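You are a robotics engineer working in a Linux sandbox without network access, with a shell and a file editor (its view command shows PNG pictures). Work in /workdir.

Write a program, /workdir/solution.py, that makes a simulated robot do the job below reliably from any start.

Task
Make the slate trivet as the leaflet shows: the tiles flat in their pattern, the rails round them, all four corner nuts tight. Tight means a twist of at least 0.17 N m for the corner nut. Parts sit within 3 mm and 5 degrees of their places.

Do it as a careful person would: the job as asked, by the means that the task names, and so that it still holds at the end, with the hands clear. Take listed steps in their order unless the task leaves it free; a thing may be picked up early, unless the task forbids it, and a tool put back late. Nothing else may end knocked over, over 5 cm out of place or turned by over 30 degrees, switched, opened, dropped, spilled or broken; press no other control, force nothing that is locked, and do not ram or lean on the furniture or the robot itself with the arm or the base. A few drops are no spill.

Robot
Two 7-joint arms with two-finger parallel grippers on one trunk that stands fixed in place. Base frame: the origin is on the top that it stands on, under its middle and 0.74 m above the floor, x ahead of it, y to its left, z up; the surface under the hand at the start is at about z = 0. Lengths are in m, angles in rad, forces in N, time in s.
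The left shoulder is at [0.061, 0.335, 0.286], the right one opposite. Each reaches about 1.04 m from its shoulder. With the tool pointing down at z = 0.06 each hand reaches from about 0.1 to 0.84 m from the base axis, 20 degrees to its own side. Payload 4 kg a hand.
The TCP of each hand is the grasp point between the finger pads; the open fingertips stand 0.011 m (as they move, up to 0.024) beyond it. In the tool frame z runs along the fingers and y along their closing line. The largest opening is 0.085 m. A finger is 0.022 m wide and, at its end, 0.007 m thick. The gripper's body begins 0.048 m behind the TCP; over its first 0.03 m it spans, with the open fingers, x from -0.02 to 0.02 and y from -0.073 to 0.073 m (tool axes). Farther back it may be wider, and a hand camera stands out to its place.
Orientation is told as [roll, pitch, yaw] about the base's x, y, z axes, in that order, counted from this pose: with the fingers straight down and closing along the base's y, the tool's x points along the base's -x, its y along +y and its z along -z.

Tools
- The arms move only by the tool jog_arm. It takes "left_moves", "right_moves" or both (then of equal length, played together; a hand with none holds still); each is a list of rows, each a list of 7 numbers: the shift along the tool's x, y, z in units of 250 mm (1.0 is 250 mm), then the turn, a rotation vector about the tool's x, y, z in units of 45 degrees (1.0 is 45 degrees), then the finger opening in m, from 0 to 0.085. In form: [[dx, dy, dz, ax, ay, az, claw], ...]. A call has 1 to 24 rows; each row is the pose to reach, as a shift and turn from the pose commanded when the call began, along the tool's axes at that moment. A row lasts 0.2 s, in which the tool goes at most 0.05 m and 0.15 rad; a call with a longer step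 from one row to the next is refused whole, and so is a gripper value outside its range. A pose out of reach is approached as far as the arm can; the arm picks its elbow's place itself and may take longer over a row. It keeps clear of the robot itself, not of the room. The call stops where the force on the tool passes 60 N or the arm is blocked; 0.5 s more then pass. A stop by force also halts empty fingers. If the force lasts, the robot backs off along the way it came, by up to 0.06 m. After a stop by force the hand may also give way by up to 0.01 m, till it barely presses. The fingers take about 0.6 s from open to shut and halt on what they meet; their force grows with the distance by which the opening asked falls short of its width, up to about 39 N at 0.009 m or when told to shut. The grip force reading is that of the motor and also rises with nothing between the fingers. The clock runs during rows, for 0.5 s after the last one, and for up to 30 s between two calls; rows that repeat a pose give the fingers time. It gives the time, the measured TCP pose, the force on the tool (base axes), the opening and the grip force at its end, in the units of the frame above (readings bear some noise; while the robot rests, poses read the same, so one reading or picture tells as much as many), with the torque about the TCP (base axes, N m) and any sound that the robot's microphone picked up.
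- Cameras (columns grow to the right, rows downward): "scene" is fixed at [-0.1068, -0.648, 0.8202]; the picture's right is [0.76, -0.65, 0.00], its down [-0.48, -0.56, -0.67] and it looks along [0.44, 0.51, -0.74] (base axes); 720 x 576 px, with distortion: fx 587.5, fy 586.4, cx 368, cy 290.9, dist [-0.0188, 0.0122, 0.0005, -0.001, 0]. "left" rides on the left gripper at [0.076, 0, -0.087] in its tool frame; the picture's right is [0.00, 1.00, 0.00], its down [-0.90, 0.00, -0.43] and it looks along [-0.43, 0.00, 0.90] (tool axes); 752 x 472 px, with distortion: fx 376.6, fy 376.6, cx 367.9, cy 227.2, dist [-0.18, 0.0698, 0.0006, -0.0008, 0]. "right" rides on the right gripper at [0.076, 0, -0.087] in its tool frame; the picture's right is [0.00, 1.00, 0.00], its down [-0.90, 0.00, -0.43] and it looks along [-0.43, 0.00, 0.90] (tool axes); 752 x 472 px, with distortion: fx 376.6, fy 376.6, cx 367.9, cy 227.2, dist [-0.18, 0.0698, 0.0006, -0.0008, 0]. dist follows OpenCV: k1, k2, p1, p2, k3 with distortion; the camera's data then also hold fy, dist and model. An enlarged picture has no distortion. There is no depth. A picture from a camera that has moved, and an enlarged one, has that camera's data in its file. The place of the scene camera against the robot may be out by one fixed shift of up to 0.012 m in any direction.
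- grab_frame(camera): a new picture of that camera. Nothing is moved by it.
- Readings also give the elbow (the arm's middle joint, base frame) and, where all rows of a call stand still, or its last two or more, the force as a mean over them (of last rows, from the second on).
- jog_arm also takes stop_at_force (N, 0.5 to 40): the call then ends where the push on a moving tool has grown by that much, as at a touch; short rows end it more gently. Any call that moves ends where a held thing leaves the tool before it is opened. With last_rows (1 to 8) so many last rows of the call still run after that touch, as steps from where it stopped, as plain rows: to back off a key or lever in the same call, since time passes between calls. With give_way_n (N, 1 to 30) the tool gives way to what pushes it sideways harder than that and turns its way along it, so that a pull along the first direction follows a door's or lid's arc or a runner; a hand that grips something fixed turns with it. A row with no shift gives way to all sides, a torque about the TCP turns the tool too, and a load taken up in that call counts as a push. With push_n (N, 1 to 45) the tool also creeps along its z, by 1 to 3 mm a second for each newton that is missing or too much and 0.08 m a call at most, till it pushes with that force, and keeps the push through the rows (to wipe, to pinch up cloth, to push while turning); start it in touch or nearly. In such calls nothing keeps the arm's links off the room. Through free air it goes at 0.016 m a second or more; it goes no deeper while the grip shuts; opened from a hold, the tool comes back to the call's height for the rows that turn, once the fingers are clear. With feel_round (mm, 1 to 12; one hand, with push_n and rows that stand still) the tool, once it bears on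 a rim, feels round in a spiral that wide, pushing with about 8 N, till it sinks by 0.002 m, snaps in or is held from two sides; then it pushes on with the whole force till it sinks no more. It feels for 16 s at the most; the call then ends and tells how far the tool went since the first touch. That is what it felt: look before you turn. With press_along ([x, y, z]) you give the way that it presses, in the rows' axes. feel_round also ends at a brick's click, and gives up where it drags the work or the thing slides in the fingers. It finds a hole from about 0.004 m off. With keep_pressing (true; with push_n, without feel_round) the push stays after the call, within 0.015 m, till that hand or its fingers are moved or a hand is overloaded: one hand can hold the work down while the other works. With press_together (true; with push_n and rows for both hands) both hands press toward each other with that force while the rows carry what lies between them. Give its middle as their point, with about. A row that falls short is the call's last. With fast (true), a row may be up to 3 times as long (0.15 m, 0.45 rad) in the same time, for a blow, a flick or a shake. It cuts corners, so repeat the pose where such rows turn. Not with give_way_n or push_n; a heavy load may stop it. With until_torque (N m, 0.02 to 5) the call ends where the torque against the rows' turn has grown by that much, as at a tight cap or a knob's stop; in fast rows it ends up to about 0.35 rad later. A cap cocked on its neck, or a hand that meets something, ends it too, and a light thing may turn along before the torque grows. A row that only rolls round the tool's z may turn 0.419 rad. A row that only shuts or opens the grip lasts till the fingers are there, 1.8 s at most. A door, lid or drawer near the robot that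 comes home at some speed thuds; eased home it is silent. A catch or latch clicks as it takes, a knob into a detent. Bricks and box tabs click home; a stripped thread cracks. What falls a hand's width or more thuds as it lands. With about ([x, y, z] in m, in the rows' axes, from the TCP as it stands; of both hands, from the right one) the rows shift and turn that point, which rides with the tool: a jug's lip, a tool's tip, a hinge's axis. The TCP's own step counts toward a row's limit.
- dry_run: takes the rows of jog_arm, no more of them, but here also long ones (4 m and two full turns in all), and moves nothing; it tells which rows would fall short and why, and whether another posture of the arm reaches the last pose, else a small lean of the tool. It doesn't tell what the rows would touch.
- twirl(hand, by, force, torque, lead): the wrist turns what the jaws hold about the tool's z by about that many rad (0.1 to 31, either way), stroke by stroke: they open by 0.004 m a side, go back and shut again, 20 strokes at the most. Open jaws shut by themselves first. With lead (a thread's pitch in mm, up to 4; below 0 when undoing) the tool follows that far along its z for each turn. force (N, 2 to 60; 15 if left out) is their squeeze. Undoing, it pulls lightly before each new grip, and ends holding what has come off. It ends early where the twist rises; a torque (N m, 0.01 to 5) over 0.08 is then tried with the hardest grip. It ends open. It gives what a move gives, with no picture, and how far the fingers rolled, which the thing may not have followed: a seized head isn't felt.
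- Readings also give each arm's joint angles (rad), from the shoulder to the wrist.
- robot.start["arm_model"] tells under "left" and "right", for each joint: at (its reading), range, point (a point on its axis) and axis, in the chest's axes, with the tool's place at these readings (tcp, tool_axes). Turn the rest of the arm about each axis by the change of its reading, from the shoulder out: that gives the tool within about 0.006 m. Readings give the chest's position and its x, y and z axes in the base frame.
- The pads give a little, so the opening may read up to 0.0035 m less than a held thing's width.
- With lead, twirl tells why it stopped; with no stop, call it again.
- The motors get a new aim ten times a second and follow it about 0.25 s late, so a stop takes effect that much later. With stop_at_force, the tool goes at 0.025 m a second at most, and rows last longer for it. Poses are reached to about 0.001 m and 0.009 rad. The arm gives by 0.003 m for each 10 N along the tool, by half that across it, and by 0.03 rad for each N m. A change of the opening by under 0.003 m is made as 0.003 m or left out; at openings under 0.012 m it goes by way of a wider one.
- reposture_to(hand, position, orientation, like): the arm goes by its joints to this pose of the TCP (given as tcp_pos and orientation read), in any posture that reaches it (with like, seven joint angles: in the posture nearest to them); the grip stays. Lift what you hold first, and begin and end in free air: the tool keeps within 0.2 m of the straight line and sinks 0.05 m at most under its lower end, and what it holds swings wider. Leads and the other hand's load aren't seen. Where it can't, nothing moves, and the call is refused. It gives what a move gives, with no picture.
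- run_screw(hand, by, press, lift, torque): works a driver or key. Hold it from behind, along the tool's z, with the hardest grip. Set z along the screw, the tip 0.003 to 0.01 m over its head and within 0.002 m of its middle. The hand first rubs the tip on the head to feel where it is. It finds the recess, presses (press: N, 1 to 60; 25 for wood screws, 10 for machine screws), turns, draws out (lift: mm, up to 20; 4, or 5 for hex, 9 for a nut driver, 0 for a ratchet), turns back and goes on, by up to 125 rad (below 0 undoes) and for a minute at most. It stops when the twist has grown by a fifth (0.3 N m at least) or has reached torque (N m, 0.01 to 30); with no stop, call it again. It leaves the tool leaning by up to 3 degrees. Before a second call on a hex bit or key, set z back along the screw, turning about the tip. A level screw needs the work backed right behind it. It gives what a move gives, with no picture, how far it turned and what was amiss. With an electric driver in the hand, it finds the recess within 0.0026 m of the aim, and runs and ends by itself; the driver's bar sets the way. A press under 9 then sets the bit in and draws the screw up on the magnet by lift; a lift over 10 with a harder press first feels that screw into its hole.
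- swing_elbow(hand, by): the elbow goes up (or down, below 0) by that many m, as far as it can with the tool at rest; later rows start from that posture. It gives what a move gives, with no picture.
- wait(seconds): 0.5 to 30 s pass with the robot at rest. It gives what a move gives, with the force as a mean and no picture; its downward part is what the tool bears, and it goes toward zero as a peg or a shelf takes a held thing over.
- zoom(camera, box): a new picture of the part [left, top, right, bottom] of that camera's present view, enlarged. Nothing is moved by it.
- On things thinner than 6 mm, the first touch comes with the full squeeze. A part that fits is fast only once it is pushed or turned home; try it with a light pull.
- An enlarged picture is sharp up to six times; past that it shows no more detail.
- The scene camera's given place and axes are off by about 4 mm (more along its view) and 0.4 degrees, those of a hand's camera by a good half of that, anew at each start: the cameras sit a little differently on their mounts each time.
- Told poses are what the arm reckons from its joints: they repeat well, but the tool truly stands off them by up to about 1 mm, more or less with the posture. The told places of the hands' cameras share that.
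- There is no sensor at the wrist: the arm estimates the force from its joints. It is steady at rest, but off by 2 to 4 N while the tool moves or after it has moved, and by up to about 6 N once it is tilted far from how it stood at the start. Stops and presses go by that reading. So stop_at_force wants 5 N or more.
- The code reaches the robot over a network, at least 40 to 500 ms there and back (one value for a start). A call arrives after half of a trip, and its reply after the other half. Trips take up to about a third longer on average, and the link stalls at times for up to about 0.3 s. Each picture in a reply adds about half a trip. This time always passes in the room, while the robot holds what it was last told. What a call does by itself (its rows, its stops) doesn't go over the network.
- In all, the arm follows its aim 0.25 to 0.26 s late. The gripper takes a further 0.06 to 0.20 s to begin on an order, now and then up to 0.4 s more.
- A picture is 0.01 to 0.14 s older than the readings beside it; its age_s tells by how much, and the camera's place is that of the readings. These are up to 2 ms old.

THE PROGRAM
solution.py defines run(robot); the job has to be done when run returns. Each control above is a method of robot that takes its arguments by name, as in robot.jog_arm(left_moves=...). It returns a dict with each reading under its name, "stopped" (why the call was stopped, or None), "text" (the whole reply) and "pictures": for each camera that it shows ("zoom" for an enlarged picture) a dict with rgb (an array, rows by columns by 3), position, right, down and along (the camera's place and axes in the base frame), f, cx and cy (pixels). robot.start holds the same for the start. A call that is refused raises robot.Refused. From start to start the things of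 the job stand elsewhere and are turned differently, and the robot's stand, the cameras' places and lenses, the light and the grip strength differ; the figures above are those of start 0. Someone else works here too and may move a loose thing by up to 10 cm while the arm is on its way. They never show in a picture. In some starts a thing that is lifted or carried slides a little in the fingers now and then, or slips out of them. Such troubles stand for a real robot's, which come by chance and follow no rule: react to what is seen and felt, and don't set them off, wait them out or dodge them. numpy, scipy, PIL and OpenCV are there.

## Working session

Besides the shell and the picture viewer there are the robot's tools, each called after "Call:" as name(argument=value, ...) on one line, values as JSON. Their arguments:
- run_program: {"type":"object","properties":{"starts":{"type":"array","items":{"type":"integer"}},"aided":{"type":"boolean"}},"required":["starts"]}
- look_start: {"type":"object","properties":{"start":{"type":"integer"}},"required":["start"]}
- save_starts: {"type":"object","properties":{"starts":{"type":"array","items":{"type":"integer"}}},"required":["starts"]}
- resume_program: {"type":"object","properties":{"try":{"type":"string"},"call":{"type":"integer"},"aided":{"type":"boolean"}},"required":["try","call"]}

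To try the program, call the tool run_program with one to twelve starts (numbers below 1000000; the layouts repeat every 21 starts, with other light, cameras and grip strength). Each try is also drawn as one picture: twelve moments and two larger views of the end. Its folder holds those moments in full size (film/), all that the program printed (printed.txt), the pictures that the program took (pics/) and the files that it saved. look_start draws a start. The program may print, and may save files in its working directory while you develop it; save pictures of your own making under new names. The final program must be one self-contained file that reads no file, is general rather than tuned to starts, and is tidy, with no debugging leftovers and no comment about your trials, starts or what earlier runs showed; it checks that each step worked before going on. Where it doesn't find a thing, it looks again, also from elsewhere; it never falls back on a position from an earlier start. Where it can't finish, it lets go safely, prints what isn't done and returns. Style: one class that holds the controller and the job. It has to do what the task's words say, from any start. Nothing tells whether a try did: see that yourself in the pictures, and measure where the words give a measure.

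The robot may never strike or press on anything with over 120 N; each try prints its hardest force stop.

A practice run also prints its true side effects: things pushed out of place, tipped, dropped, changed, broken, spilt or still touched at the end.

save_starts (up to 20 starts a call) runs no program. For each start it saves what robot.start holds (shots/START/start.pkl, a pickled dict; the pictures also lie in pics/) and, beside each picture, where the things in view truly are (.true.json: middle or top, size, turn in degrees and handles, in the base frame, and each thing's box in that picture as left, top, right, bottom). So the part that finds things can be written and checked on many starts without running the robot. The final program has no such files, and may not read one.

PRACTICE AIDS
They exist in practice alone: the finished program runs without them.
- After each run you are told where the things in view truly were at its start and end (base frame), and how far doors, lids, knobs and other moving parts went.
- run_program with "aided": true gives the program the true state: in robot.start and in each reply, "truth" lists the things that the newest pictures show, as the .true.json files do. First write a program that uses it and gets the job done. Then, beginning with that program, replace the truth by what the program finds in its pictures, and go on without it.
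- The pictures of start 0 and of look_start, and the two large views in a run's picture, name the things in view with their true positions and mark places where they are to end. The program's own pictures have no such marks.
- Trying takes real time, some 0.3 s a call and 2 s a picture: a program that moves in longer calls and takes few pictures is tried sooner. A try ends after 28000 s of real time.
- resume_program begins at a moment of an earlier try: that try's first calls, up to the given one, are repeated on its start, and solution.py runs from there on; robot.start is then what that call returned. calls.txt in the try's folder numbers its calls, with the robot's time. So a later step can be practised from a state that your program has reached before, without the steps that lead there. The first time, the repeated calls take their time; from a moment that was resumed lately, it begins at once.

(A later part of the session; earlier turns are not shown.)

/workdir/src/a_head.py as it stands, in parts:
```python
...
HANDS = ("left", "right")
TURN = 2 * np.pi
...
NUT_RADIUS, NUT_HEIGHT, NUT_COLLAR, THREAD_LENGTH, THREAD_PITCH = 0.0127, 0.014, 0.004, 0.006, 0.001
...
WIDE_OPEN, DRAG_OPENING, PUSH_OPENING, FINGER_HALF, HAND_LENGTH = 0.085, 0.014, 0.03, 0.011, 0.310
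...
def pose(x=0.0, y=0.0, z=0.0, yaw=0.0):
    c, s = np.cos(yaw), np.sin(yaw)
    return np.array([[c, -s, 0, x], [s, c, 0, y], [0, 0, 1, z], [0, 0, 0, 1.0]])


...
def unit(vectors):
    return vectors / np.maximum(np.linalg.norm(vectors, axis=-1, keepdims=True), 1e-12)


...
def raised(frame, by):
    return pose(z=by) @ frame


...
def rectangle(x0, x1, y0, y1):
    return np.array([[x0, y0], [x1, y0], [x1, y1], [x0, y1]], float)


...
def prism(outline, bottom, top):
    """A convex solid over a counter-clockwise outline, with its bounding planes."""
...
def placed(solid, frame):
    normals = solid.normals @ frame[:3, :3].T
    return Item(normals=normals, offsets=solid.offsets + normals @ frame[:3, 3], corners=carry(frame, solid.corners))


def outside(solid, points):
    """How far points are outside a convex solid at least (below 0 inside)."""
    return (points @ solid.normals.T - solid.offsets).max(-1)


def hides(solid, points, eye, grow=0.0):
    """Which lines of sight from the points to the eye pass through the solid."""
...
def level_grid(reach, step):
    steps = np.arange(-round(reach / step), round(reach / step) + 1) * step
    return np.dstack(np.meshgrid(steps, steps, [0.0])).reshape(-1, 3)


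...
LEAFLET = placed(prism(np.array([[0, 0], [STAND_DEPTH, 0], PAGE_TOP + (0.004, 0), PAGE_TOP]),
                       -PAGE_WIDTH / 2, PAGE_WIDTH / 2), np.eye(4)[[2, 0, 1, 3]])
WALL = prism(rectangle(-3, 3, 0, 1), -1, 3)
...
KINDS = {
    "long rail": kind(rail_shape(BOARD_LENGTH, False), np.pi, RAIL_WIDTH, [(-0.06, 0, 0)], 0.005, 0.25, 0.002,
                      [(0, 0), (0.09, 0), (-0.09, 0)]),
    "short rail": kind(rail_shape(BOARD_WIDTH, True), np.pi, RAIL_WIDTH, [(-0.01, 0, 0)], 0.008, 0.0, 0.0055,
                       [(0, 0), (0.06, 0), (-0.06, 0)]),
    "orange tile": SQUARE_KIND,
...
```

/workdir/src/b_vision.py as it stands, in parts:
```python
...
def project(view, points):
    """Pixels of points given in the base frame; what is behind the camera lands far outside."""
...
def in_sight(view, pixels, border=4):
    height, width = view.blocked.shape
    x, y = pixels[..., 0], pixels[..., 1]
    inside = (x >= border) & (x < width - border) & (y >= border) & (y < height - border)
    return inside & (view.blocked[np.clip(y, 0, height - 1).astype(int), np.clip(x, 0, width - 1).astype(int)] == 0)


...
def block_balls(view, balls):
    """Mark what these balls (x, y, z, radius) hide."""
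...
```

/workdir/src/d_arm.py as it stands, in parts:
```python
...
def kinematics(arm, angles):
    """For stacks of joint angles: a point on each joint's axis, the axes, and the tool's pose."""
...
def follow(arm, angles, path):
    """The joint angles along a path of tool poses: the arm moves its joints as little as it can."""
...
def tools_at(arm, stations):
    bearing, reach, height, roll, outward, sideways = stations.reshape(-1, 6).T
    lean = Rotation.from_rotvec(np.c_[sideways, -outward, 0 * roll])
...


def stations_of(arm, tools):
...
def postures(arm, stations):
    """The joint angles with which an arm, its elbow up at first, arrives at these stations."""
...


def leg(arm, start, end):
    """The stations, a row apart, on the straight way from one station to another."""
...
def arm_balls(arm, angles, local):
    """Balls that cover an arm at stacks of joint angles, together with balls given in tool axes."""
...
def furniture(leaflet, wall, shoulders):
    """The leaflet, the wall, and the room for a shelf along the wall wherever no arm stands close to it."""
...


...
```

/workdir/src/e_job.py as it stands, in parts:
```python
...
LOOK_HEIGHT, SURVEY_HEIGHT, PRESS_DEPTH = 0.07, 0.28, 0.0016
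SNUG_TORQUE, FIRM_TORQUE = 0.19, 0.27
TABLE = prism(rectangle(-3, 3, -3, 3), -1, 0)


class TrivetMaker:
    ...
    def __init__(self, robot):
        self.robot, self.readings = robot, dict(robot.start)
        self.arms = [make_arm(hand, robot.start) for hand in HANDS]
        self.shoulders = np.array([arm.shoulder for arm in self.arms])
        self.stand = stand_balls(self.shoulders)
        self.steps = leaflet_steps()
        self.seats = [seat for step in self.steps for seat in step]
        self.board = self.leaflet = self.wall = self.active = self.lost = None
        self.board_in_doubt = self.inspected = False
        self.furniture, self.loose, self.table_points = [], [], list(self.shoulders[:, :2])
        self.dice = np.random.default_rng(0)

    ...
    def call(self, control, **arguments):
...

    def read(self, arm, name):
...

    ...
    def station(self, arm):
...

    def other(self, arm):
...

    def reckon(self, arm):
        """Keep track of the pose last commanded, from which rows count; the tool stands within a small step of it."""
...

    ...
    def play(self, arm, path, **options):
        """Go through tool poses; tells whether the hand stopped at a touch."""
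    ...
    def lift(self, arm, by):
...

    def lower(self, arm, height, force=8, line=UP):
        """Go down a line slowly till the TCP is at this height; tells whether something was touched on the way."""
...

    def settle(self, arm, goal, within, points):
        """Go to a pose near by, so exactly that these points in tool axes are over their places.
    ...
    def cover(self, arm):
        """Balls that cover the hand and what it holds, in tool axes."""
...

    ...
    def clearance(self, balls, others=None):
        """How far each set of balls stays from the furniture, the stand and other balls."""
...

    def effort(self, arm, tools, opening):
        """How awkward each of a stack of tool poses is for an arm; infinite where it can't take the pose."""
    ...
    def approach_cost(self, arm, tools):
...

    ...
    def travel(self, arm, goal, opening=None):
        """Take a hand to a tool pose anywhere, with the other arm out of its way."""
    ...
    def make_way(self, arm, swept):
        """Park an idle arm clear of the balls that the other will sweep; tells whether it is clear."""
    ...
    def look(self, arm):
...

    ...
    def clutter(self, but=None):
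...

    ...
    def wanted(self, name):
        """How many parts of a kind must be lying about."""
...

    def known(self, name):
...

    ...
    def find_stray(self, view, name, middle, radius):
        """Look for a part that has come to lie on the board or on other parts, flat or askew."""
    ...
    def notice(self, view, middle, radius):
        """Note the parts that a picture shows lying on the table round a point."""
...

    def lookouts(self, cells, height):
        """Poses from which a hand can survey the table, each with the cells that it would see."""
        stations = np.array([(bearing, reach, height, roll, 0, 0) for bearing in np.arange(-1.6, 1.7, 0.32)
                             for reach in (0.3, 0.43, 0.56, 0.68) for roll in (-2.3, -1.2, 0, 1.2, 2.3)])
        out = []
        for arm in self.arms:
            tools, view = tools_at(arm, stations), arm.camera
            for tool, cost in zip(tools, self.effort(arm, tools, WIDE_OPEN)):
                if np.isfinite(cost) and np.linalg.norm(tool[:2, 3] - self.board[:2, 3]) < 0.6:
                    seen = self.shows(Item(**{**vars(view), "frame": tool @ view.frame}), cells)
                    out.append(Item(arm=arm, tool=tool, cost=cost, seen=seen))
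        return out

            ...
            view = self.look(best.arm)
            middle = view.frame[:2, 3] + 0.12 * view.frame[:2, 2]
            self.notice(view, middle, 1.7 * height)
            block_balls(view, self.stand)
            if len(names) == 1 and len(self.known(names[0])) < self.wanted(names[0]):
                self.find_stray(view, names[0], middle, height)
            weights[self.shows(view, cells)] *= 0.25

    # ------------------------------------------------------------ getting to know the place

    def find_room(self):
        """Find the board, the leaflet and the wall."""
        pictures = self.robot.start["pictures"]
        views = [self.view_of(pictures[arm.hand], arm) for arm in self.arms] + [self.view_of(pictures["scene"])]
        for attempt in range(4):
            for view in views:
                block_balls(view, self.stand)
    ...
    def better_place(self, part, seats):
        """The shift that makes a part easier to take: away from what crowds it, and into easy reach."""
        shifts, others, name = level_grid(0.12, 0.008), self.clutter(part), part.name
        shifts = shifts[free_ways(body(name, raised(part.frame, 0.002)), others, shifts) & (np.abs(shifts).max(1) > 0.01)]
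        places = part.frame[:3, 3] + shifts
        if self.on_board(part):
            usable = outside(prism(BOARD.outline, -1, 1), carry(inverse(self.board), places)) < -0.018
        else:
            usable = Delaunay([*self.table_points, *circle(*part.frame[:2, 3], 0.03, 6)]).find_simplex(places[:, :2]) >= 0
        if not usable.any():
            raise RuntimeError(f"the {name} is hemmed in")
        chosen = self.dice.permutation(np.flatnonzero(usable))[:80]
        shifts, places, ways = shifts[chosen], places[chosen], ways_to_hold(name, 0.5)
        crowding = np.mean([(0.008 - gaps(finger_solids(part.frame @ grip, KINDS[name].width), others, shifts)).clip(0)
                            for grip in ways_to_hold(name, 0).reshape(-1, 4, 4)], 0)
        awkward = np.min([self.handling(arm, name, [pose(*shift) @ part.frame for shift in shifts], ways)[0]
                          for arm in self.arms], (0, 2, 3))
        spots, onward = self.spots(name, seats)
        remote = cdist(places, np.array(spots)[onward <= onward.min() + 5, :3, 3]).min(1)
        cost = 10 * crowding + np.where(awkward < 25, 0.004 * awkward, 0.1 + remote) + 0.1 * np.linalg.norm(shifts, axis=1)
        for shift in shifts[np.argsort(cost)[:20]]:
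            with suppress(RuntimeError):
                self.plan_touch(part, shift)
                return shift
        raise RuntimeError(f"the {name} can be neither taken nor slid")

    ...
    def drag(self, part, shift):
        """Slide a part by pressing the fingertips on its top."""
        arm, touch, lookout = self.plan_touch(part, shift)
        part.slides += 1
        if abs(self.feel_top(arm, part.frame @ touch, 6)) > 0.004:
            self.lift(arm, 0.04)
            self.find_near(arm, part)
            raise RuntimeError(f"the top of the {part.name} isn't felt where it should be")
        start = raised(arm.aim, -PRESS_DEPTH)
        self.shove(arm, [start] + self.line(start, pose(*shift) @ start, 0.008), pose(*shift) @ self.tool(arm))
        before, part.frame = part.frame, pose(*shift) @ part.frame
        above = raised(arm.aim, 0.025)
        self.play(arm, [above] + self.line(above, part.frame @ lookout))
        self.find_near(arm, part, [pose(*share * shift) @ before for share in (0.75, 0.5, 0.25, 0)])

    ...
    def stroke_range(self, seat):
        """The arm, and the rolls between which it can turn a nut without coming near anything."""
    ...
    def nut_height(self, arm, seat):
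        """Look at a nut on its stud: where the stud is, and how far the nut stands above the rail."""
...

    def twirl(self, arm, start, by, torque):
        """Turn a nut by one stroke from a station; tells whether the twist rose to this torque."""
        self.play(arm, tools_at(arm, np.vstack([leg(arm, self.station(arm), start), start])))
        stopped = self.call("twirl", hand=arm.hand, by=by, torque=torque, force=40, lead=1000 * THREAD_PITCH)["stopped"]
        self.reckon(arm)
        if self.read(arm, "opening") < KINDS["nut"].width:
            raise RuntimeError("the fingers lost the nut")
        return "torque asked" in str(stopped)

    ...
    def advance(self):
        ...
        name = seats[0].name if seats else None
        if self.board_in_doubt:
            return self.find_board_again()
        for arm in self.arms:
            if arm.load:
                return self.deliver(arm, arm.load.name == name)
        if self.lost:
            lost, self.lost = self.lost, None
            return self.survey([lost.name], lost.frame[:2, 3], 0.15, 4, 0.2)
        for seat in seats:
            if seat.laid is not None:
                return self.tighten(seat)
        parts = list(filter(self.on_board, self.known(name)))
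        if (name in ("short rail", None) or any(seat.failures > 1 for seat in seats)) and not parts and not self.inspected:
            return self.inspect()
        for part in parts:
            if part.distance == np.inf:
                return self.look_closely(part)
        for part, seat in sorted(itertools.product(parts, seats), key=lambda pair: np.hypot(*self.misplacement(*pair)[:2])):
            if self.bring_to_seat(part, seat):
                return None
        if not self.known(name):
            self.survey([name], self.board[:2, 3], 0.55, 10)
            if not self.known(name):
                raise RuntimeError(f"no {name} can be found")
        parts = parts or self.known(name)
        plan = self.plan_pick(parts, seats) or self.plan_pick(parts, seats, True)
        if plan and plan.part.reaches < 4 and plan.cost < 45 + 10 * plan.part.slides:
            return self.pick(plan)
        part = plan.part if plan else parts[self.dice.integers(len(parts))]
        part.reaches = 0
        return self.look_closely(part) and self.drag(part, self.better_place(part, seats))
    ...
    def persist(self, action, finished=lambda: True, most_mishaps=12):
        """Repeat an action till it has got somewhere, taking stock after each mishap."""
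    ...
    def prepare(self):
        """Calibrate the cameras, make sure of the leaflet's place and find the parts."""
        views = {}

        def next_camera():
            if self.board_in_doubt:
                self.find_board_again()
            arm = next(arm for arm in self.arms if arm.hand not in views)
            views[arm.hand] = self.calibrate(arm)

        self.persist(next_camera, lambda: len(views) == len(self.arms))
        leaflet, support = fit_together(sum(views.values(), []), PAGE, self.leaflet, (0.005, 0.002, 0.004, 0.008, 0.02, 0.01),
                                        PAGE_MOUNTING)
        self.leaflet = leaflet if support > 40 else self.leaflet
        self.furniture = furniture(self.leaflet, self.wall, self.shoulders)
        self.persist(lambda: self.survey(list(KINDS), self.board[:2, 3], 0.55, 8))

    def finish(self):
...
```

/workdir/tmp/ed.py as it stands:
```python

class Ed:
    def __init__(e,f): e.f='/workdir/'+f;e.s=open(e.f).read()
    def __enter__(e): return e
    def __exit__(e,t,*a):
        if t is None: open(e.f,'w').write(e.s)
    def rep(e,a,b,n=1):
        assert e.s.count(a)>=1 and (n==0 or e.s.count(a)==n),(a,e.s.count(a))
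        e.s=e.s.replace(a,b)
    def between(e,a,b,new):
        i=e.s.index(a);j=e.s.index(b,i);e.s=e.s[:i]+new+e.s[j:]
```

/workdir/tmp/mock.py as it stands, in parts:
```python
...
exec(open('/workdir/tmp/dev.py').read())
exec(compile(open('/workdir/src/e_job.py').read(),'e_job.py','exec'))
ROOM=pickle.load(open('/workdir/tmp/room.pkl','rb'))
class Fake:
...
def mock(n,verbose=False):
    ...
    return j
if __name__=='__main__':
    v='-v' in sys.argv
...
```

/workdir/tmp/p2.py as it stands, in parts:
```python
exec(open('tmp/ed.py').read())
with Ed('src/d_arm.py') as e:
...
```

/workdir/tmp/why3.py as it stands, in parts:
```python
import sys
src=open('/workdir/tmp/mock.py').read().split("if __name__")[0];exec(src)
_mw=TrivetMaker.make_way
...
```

```bash
cd /workdir && cat > tmp/p3.py <<'E'
exec(open('tmp/ed.py').read())
with Ed('src/e_job.py') as e:
    e.between("    def lookouts(self","    # ------------------------------------------------------------ getting to know",'''    def lookouts(self, height):
        """Poses from which a hand can survey the table, each with the cells that it would see."""
        stances = [(reach, roll, 0) for reach in (0.3, 0.43, 0.56, 0.68) for roll in (-2.3, -1.2, 0, 1.2, 2.3)] + [(0.66, 0, 0.5)]
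        stations = np.array([(bearing, reach, height, roll, lean, 0) for bearing in np.arange(-1.6, 1.7, 0.32)
                             for reach, roll, lean in stances])
        out = []
        for arm in self.arms:
            tools = tools_at(arm, stations)
            for tool, cost in zip(tools, self.effort(arm, tools, WIDE_OPEN)):
                if np.isfinite(cost) and np.linalg.norm(tool[:2, 3] - self.board[:2, 3]) < 0.6:
                    seen = self.shows(Item(**{**vars(arm.camera), "frame": tool @ arm.camera.frame}))
                    out.append(Item(arm=arm, tool=tool, cost=cost, seen=seen))
        return out

    def shows(self, view):
        eye = view.frame[:3, 3]
        return (in_sight(view, project(view, CELLS), 25) & (unit(eye - CELLS)[:, 2] > 0.6)
                & ~hides(placed(LEAFLET, self.leaflet), CELLS, eye))

    def odds_round(self, frame, spread):
        """How likely a part is in each cell of the table, if it lies about this far from a place."""
        odds = np.exp(-(np.linalg.norm(CELLS[:, :2] - frame[:2, 3], axis=1) / spread) ** 4) + 0.003
        return odds * (outside(placed(WALL, self.wall), CELLS) > 0.01)

    def survey(self, names, odds, most_views, height=SURVEY_HEIGHT):
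        """Look over the table till all parts of these kinds are known; the odds go down where it has been searched."""
        lookouts = self.lookouts(height)
        for _ in range(min(most_views, len(lookouts))):
            if all(len(self.known(name)) >= self.wanted(name) for name in names):
                return
            gains = [odds @ out.seen / (10 + out.cost + self.approach_cost(out.arm, out.tool)) for out in lookouts]
            best = lookouts.pop(int(np.argmax(gains * self.dice.uniform(0.9, 1, len(gains)))))
            odds[best.seen] *= 0.6
            self.travel(best.arm, best.tool, WIDE_OPEN)
            view = self.look(best.arm)
            middle = view.frame[:2, 3] + 0.12 * view.frame[:2, 2]
            self.notice(view, middle, 1.7 * height)
            block_balls(view, self.stand)
            if len(names) == 1 and len(self.known(names[0])) < self.wanted(names[0]):
                self.find_stray(view, names[0], middle, height)
            odds[self.shows(view)] *= 0.4

''')
    e.rep("self.board = self.leaflet = self.wall = self.active = self.lost = None","self.board = self.leaflet = self.wall = self.odds = self.active = self.lost = None")
    e.rep("self.survey([lost.name], lost.frame[:2, 3], 0.15, 4, 0.2)","self.survey([lost.name], self.odds_round(lost.frame, 0.15), 4, 0.2)")
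    e.rep("            self.survey([name], self.board[:2, 3], 0.55, 10)\n","            self.odds **= 0.7\n            self.survey([name], self.odds, 10)\n")
    e.rep("        self.persist(lambda: self.survey(list(KINDS), self.board[:2, 3], 0.55, 8))\n","        self.odds = self.odds_round(self.board, 0.55)\n        self.persist(lambda: self.survey(list(KINDS), self.odds, 8))\n")
    e.rep("TABLE = prism(rectangle(-3, 3, -3, 3), -1, 0)\n","TABLE = prism(rectangle(-3, 3, -3, 3), -1, 0)\nCELLS = np.dstack(np.meshgrid(np.arange(-0.06, 1.2, 0.03), np.arange(-0.9, 0.9, 0.03), [0.0])).reshape(-1, 3)\n")
E
python tmp/p3.py; python tmp/mock.py 3 5 > tmp/m0.txt & python tmp/mock.py 11 15 7 > tmp/m1.txt; wait; cat tmp/m0.txt tmp/m1.txt
```

```text
 1399.0 s  the trivet is finished
== start 3: clock 1399 cpu 13 calls 418 pics 96 repost 5 drags 12 minroom (0.005, 164, 0.005)
  146.4 s  relay orange tile
  325.1 s  pre-drag beige tile [0.0373 0.0949] by [0.032 0.064 0.   ]
  520.4 s  pre-drag short rail [ 0.999 -0.02 ] by [-0.12  -0.016  0.   ]
  538.4 s  pre-drag short rail [ 0.999 -0.02 ] by [-0.064  0.096  0.   ]
  563.3 s  pre-drag short rail [0.935 0.076] by [-0.024  0.064  0.   ]
  581.9 s  pre-drag short rail [0.911 0.14 ] by [-0.008  0.016  0.   ]
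  595.9 s  pre-drag short rail [0.903 0.156] by [0.    0.032 0.   ]
  610.7 s  pre-drag short rail [0.903 0.188] by [-0.08   0.072  0.   ]
  627.3 s  pre-drag short rail [0.823 0.26 ] by [-0.096  0.008  0.   ]
 1127.0 s  relay nut
 1371.3 s  relay nut
 1608.8 s  the trivet is finished
== start 5: clock 1609 cpu 28 calls 503 pics 124 repost 6 drags 23 minroom (0.008, 468, 0.008)
  182.2 s  the right hand has no clear way
  195.3 s  the right hand has no clear way
  292.6 s  the right hand has no clear way
  357.8 s  pre-drag black tile [ 0.929 -0.26 ] by [-0.12  -0.016  0.   ]
  408.1 s  the right hand has no clear way
  409.9 s  the right hand has no clear way
  761.8 s  the right hand has no clear way
  988.5 s  the right hand has no clear way
  989.0 s  the right hand has no clear way
 1223.1 s  relay nut
 1448.5 s  the trivet is finished
== start 11: clock 1449 cpu 24 calls 440 pics 97 repost 3 drags 14 minroom (-0.017, 796, -0.017)
  205.4 s  pre-drag green tile [ 0.147 -0.324] by [0.    0.112 0.   ]
  309.9 s  relay beige tile
  354.8 s  pre-drag beige tile [0.0918 0.0152] by [0.072 0.032 0.   ]
  477.4 s  pre-drag grey tile [ 0.85  -0.106] by [-0.12 -0.04  0.  ]
 1231.9 s  relay nut
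 1476.2 s  the trivet is finished
== start 15: clock 1476 cpu 27 calls 460 pics 104 repost 7 drags 17 minroom (-0.0, 355, -0.0)
  142.8 s  the left hand has no clear way
  143.3 s  the left hand has no clear way
  158.6 s  pre-drag orange tile [-0.023 -0.105] by [ 0.024 -0.056  0.   ]
  219.5 s  the right hand has no clear way
  302.5 s  the right hand has no clear way
  450.6 s  pre-drag grey tile [0.099 0.03 ] by [0.08 0.   0.  ]
  520.3 s  pre-drag short rail [ 0.56 -0.24] by [ 0.032 -0.008  0.   ]
  553.8 s  the right hand has no clear way
 1026.0 s  relay nut
 1282.7 s  relay nut
 1510.9 s  the trivet is finished
== start 7: clock 1511 cpu 33 calls 468 pics 104 repost 9 drags 17 minroom (-0.019, 894, -0.019)
```

```bash
cd /workdir && cat > tmp/t2.py <<'E'
exec(open('/workdir/tmp/mock.py').read().split("if __name__")[0])
_tw=Fake.twirl
def twirl(s,hand,by,**k):
    j=s.job;a=j.arms[HANDS.index(hand)];q0=s.q[hand].copy();r=_tw(s,hand,by,**k)
    def d(q):
        b=arm_balls(a,q,j.cover(a));return np.round([(outside(f,b[:,:3])-b[:,3]).min() for f in j.furniture],3),kinematics(a,q)[0][3].round(3)
    print('%.0f'%s.clock,hand,'%.1f'%by,q0.round(2),*d(q0),'->',*d(s.q[hand]),'nominal',postures(a,stations_of(a,kinematics(a,q0)[2])[None])[0].round(2))
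    return r
Fake.twirl=twirl
mock(int(sys.argv[1]))
E
python tmp/t2.py 11 | cut -c1-260 | awk 'NR%3==0' | tail -28
```

```text
  292.6 s  the right hand has no clear way
  409.9 s  the right hand has no clear way
584 right 2.8 [ 0.09  0.6  -0.04  1.94  0.04  0.6   0.16] [0.173 0.379 0.248] [ 0.298 -0.314  0.633] -> [0.198 0.433 0.248] [ 0.287 -0.178  0.606] nominal [ 0.08  0.6  -0.05  1.94  0.05  0.6   0.16]
630 right 2.8 [ 0.1   0.6  -0.02  1.94  0.02  0.6   0.18] [0.173 0.379 0.248] [ 0.297 -0.311  0.633] -> [0.198 0.433 0.248] [ 0.287 -0.174  0.604] nominal [ 0.08  0.6  -0.05  1.94  0.05  0.6   0.16]
676 right 2.8 [ 0.12  0.6  -0.    1.94  0.    0.6   0.2 ] [0.173 0.379 0.248] [ 0.297 -0.307  0.633] -> [0.198 0.433 0.248] [ 0.287 -0.17   0.603] nominal [ 0.08  0.6  -0.05  1.94  0.05  0.6   0.16]
722 right 2.8 [ 0.13  0.6   0.02  1.94 -0.02  0.6   0.22] [0.173 0.379 0.248] [ 0.296 -0.303  0.633] -> [0.198 0.433 0.248] [ 0.286 -0.166  0.6  ] nominal [ 0.08  0.6  -0.05  1.94  0.05  0.6   0.16]
761 right 0.8 [ 0.15  0.6   0.04  1.94 -0.04  0.6   0.24] [0.173 0.379 0.248] [ 0.296 -0.301  0.633] -> [0.173 0.379 0.248] [ 0.296 -0.301  0.633] nominal [ 0.08  0.6  -0.05  1.94  0.05  0.6   0.16]
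826 left 4.0 [ 1.06  0.71  0.48  1.78 -0.45  0.76 -2.2 ] [0.048 0.245 0.126] [0.2   0.092 0.603] -> [ 0.058  0.167 -0.017] [0.335 0.232 0.589] nominal [ 1.15  0.74  0.63  1.78 -0.58  0.81 -2.08]
883 left 4.0 [ 1.06  0.71  0.47  1.78 -0.45  0.76 -2.2 ] [0.048 0.245 0.126] [0.201 0.092 0.603] -> [ 0.058  0.167 -0.016] [0.336 0.232 0.588] nominal [ 1.15  0.74  0.63  1.78 -0.58  0.81 -2.08]
941 left 4.0 [ 1.06  0.71  0.47  1.78 -0.44  0.76 -2.21] [0.048 0.245 0.126] [0.201 0.093 0.604] -> [ 0.058  0.166 -0.016] [0.336 0.233 0.588] nominal [ 1.15  0.74  0.63  1.78 -0.58  0.81 -2.08]
987 left 0.8 [ 1.06  0.71  0.47  1.78 -0.44  0.76 -2.21] [0.048 0.245 0.126] [0.201 0.093 0.604] -> [0.048 0.245 0.126] [0.201 0.093 0.604] nominal [ 1.15  0.74  0.63  1.78 -0.58  0.81 -2.08]
1029 right 4.0 [ 0.36  0.54 -0.54  2.25  0.59  0.49  1.2 ] [0.192 0.432 0.261] [ 0.262 -0.261  0.649] -> [0.194 0.441 0.261] [ 0.143 -0.139  0.651] nominal [ 0.46  0.51 -0.41  2.25  0.45  0.46  1.34]
1087 right 4.0 [ 0.36  0.54 -0.54  2.25  0.59  0.49  1.2 ] [0.192 0.432 0.261] [ 0.262 -0.261  0.649] -> [0.194 0.441 0.261] [ 0.143 -0.138  0.651] nominal [ 0.46  0.51 -0.41  2.25  0.45  0.46  1.34]
1144 right 4.0 [ 0.36  0.54 -0.53  2.25  0.58  0.49  1.21] [0.192 0.432 0.261] [ 0.261 -0.261  0.649] -> [0.194 0.441 0.261] [ 0.142 -0.138  0.651] nominal [ 0.46  0.51 -0.41  2.25  0.45  0.46  1.34]
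1199 right 4.0 [ 0.36  0.54 -0.53  2.25  0.58  0.49  1.21] [0.192 0.432 0.261] [ 0.261 -0.26   0.649] -> [0.182 0.397 0.261] [ 0.208 -0.21   0.661] nominal [ 0.46  0.51 -0.41  2.25  0.45  0.46  1.34]
1264 right 4.0 [ 0.13  0.86 -0.34  1.42  0.32  0.92  1.16] [0.037 0.225 0.164] [ 0.374 -0.294  0.563] -> [0.055 0.267 0.146] [ 0.321 -0.123  0.543] nominal [ 0.13  0.86 -0.33  1.42  0.32  0.92  1.17]
1321 right 4.0 [ 0.14  0.85 -0.32  1.42  0.3   0.91  1.18] [0.037 0.225 0.163] [ 0.373 -0.291  0.564] -> [0.055 0.267 0.147] [ 0.321 -0.12   0.541] nominal [ 0.13  0.86 -0.33  1.42  0.32  0.92  1.17]
1379 right 4.0 [ 0.15  0.85 -0.3   1.42  0.28  0.91  1.19] [0.037 0.225 0.163] [ 0.372 -0.288  0.565] -> [0.055 0.267 0.147] [ 0.32  -0.117  0.539] nominal [ 0.13  0.86 -0.33  1.42  0.32  0.92  1.17]
1434 right 4.0 [ 0.16  0.85 -0.27  1.42  0.26  0.91  1.21] [0.037 0.225 0.162] [ 0.371 -0.284  0.566] -> [0.033 0.219 0.151] [ 0.346 -0.211  0.571] nominal [ 0.13  0.86 -0.33  1.42  0.32  0.92  1.17]
== start 11: clock 1449 cpu 26 calls 440 pics 97 repost 3 drags 14 minroom (-0.017, 796, -0.017)
```

```bash
cd /workdir && cat > tmp/p4.py <<'E'
exec(open('tmp/ed.py').read())
with Ed('src/e_job.py') as e:
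    e.between("    def twirl(self","        self.lift(arm, 0.04)\n        height = self.nut_height",'''    def stroke(self, arm, start, span):
        """The turns along a stroke from a station, and the balls that the arm then covers: its elbow swings along."""
        turns = np.linspace(0, span, 21)
        path = [tools_at(arm, start) @ pose(yaw=turn) for turn in turns]
        return turns, arm_balls(arm, follow(arm, self.read(arm, "joint angles"), path), self.cover(arm))

    def twirl(self, arm, start, span, torque):
        """Turn a nut by one stroke from a station; tells how far that could go and whether the twist rose to this torque."""
        self.play(arm, tools_at(arm, np.vstack([leg(arm, self.station(arm), start), start])))
        turns, balls = self.stroke(arm, start, span)
        by = turns[np.logical_and.accumulate(self.clearance(balls, self.balls(self.other(arm))) > -0.004)].max(initial=0)
        if by < 0.6:
            arm.mishaps.append(start)
            raise RuntimeError(f"the {arm.hand} arm has no room to turn the nut")
        stopped = self.call("twirl", hand=arm.hand, by=float(by), torque=torque, force=40, lead=1000 * THREAD_PITCH)["stopped"]
        self.reckon(arm)
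        if self.read(arm, "opening") < KINDS["nut"].width:
            raise RuntimeError("the fingers lost the nut")
        return by, "torque asked" in str(stopped)

    def tighten(self, seat):
        """Run a nut down its stud, then tighten it by torque."""
        arm, start, span = self.stroke_range(seat)
        tool = tools_at(arm, start)
        self.travel(arm, raised(tool, 0.04), KINDS["nut"].width + 0.011)
        self.make_way(self.other(arm), self.stroke(arm, start, span)[1].reshape(-1, 4))
        tool[:2, 3] = self.nut_height(arm, seat)[0][:2]
        self.settle(arm, raised(tool, 0.02), 0.0005, [(0, 0, 0.02)])
        if self.lower(arm, tool[2, 3]) and self.tool(arm)[2, 3] > tool[2, 3] + 0.003:
            raise RuntimeError("the fingers met something on the way down to the nut")
        start, left, felt = stations_of(arm, tool), 1.5 * THREAD_LENGTH / THREAD_PITCH * TURN, False
        while left > 0 and not felt:
            by, snug = self.twirl(arm, start, span, SNUG_TORQUE)
            left -= by
            # A weak grip slips before the firm torque is reached; the snug one then confirms that the nut stands.
            felt = snug and any(self.twirl(arm, start, 0.8, torque)[1] for torque in (FIRM_TORQUE, SNUG_TORQUE))
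''')
    e.rep("shifts, others, name = level_grid(0.12, 0.008), self.clutter(part), part.name","shifts, others, name = level_grid(0.12, 0.008), self.clutter(part) + self.furniture[:2], part.name")
E
python tmp/p4.py; python tmp/mock.py 2 5 13 > tmp/m0.txt & python tmp/mock.py 11 7 18 > tmp/m1.txt; wait; cat tmp/m0.txt tmp/m1.txt; sed -n 1,60p tmp/collect.py
```

```text
 1407.5 s  the trivet is finished
== start 2: clock 1408 cpu 18 calls 422 pics 94 repost 8 drags 12 minroom (-0.001, 124, -0.001)
  146.4 s  relay orange tile
  325.1 s  pre-drag beige tile [0.0373 0.0949] by [0.032 0.064 0.   ]
  520.4 s  pre-drag short rail [ 0.999 -0.02 ] by [-0.12  -0.016  0.   ]
  538.4 s  pre-drag short rail [ 0.999 -0.02 ] by [-0.064  0.096  0.   ]
  563.3 s  pre-drag short rail [0.935 0.076] by [-0.024  0.064  0.   ]
  581.9 s  pre-drag short rail [0.911 0.14 ] by [-0.008  0.016  0.   ]
  595.9 s  pre-drag short rail [0.903 0.156] by [0.    0.032 0.   ]
  610.7 s  pre-drag short rail [0.903 0.188] by [-0.08   0.072  0.   ]
  627.3 s  pre-drag short rail [0.823 0.26 ] by [-0.096  0.008  0.   ]
 1127.0 s  relay nut
 1371.3 s  relay nut
 1608.8 s  the trivet is finished
== start 5: clock 1609 cpu 30 calls 503 pics 124 repost 6 drags 23 minroom (0.008, 468, 0.008)
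  437.3 s  pre-drag grey tile [0.065 0.228] by [ 0.024 -0.08   0.   ]
 1182.9 s  the right hand has no clear way
 1431.4 s  the trivet is finished
== start 13: clock 1431 cpu 27 calls 430 pics 94 repost 8 drags 13 minroom (0.0, 317, 0.014)
  182.2 s  the right hand has no clear way
  195.3 s  the right hand has no clear way
  292.6 s  the right hand has no clear way
  357.8 s  pre-drag black tile [ 0.929 -0.26 ] by [-0.12  -0.016  0.   ]
  408.1 s  the right hand has no clear way
  409.9 s  the right hand has no clear way
  761.8 s  the right hand has no clear way
  997.6 s  the right hand has no clear way
  998.1 s  the right hand has no clear way
 1232.2 s  relay nut
 1457.6 s  the trivet is finished
== start 11: clock 1458 cpu 27 calls 443 pics 97 repost 3 drags 14 minroom (-0.013, 193, 0.014)
  142.8 s  the left hand has no clear way
  143.3 s  the left hand has no clear way
  158.6 s  pre-drag orange tile [-0.023 -0.105] by [ 0.024 -0.056  0.   ]
  219.5 s  the right hand has no clear way
  302.5 s  the right hand has no clear way
  450.6 s  pre-drag grey tile [0.099 0.03 ] by [0.08 0.   0.  ]
  520.3 s  pre-drag short rail [ 0.56 -0.24] by [-0.008 -0.016  0.   ]
  568.9 s  the right hand has no clear way
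  570.7 s  the right hand has no clear way
  571.2 s  the right hand has no clear way
 1037.4 s  relay nut
 1283.2 s  relay nut
 1510.3 s  the trivet is finished
== start 7: clock 1510 cpu 55 calls 465 pics 104 repost 7 drags 17 minroom (-0.009, 570, 0.06)
  389.6 s  relay grey tile
  483.0 s  relay short rail
 1397.0 s  the trivet is finished
== start 18: clock 1397 cpu 15 calls 427 pics 97 repost 3 drags 14 minroom (-0.012, 0, -0.012)
# collect.py SRC RUN... : replays runs with the code they ran with and stores the inputs of spot / check_load / inspect fits
import sys,os
src=sys.argv[1]
os.environ['SRC']=src
exec(open('/workdir/tmp/rp.py').read().split('if __name__')[0])
import copy
class Col(Dev):
    def survey(s,*a,**k): pass
    def say(s,t): pass
    def look(s,arm):
        v=super().look(arm);v.call=s.robot.count;v.hand=arm.hand;return v
    def keep(s,kind,view,**k):
        st={x:y for x,y in vars(s).items() if x not in('robot','readings')};st['readings']={x:y for x,y in s.readings.items() if x!='pictures'}
        OUT.append(pickle.dumps(dict(kind=kind,run=RUN,call=view.call,hand=view.hand,state=st,**k)))
    def spot(s,view,part,guesses=()):
        s.keep('spot',view,part=part,guesses=list(guesses));r=super().spot(view,part,guesses);d=pickle.loads(OUT[-1]);d.update(ok=r,old=part.frame);OUT[-1]=pickle.dumps(d);return r
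    def check_load(s,arm,view):
        s.keep('load',view);super().check_load(arm,view);d=pickle.loads(OUT[-1]);d.update(old=arm.load.grip);OUT[-1]=pickle.dumps(d)
    def locate_board(s,view,blockers=(),guesses=None):
        super().locate_board(view,blockers,guesses)
        if sys._getframe(1).f_code.co_name=='inspect': s.keep('inspect',view)
for RUN in sys.argv[2:]:
    OUT=[];R=replies(RUN)
    for c in sorted(int(os.path.basename(p)[:-4]) for p in glob.glob(rundir(RUN)+'/state/*.pkl')):
        j=replay(RUN,c,R,Col);FITS.clear()
        for a in j.arms: a.blank=Item(**{**vars(a.blank),'blocked':None})
        if not j.known(next((s.name for s in j.seats if not s.done),None)) and not any(a.load for a in j.arms) and all(s.laid is None for s in j.seats if not s.done) and not all(s.done for s in j.seats): continue
        try: j.advance()
        except (RuntimeError,Replay.Diverged): pass
    os.makedirs('/workdir/tmp/cases',exist_ok=True);pickle.dump(OUT,open(f'/workdir/tmp/cases/{RUN}.pkl','wb'));print(RUN,len(OUT),flush=True)
```

```bash
cd /workdir && ls && wc -l src/*.py && cat build.sh && cat tmp/cs.py && cat tmp/e_spot.py
```

```text
build.sh
lib0.py
lib1.py
lib2.py
pics
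runs
shots
solution.py
src
start0
tmp
   367 src/a_head.py
   211 src/b_vision.py
   225 src/c_find.py
   197 src/d_arm.py
  1089 src/e_job.py
  2089 total
#!/bin/bash
# usage: build.sh [extra dev file]
cd /workdir
python - "$@" <<'P'
import glob,sys
parts=[open(f).read().rstrip('\n') for f in sorted(glob.glob('src/[a-e]_*.py'))]+[open(f).read().rstrip('\n') for f in sys.argv[1:]]
open('solution.py','w').write('\n\n\n'.join(parts)+'\n')
P
python -c "import ast;ast.parse(open('solution.py').read())" && wc -l solution.py
# helpers for stored cases
exec(open('/workdir/tmp/rp.py').read().split("if __name__")[0])
RS={}
def cases(kind,runs=None):
    for f in sorted(glob.glob('/workdir/tmp/cases/*.pkl')):
        if runs and os.path.basename(f)[:-4] not in runs: continue
        for b in pickle.load(open(f,'rb')):
            d=pickle.loads(b)
            if d['kind']==kind: yield d
def setup(d):
    if d['run'] not in RS: RS.clear();RS[d['run']]=replies(d['run'])
    j=Dev.__new__(Dev);vars(j).update(d['state']);arm=j.arms[HANDS.index(d['hand'])]
    r=withpics(RS[d['run']][d['call']][2]);FITS.clear()
    return j,arm,j.view_of(r['pictures'][d['hand']],arm)
def crop(v,res,text,k=2,w=190,h=140):
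    p=project(v,res[0].frame[:3,3]).astype(int);keep=v.rgb;v.rgb=255*(v.rgb/255)**.6
    x0,y0=np.clip(p[0]-w,0,752-2*w),np.clip(p[1]-h,0,472-2*h)
    im=np.ascontiguousarray(draw(v,res,k,(x0,y0,x0+2*w,y0+2*h)));v.rgb=keep;cv2.putText(im,text,(4,20),0,.6,(255,255,0),2);return im
exec(open('/workdir/tmp/cs.py').read())
ims=[];rows=[]
for d in cases('spot',sys.argv[1:]):
    j,arm,v=setup(d);p=d['part'];ok=j.spot(v,p,d['guesses']);r=next((f[2] for f in FITS if f[2].frame is p.frame),max((f[2] for f in FITS),key=lambda r:r.share))
    ch=unscrew(inverse(d['old'])@p.frame);tag=f"{d['run']}:{d['call']} {p.name}"
    rows.append((r.share,r.whole,j.on_board(p),'tile' in p.name))
    if not ok or r.share<.75 or (d['ok'] and np.hypot(*ch[:2])>.0007):
        print(tag,'old',d['ok'],'new',ok,'sh %.2f wh %.2f hue %.2f'%(r.share,r.whole,hue_fit(v,p.name,r.frame)),'change',(1000*ch[:3]).round(1),show(inverse(j.board)@r.frame) if j.on_board(p) else '',flush=True)
        ims.append(crop(v,[r],tag,2,125,100))
rows=np.array(rows)
for on in (0,1):
    for t in (0,1): x=rows[(rows[:,2]==on)&(rows[:,3]==t)];print(on,t,len(x),np.percentile(x[:,0],[0,5,25,50]).round(2),np.percentile(x[:,1],[0,5,25,50]).round(2))
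sheet(ims[:16],4);sheet(ims[16:32] or ims,4,'tmp/b.png')
```

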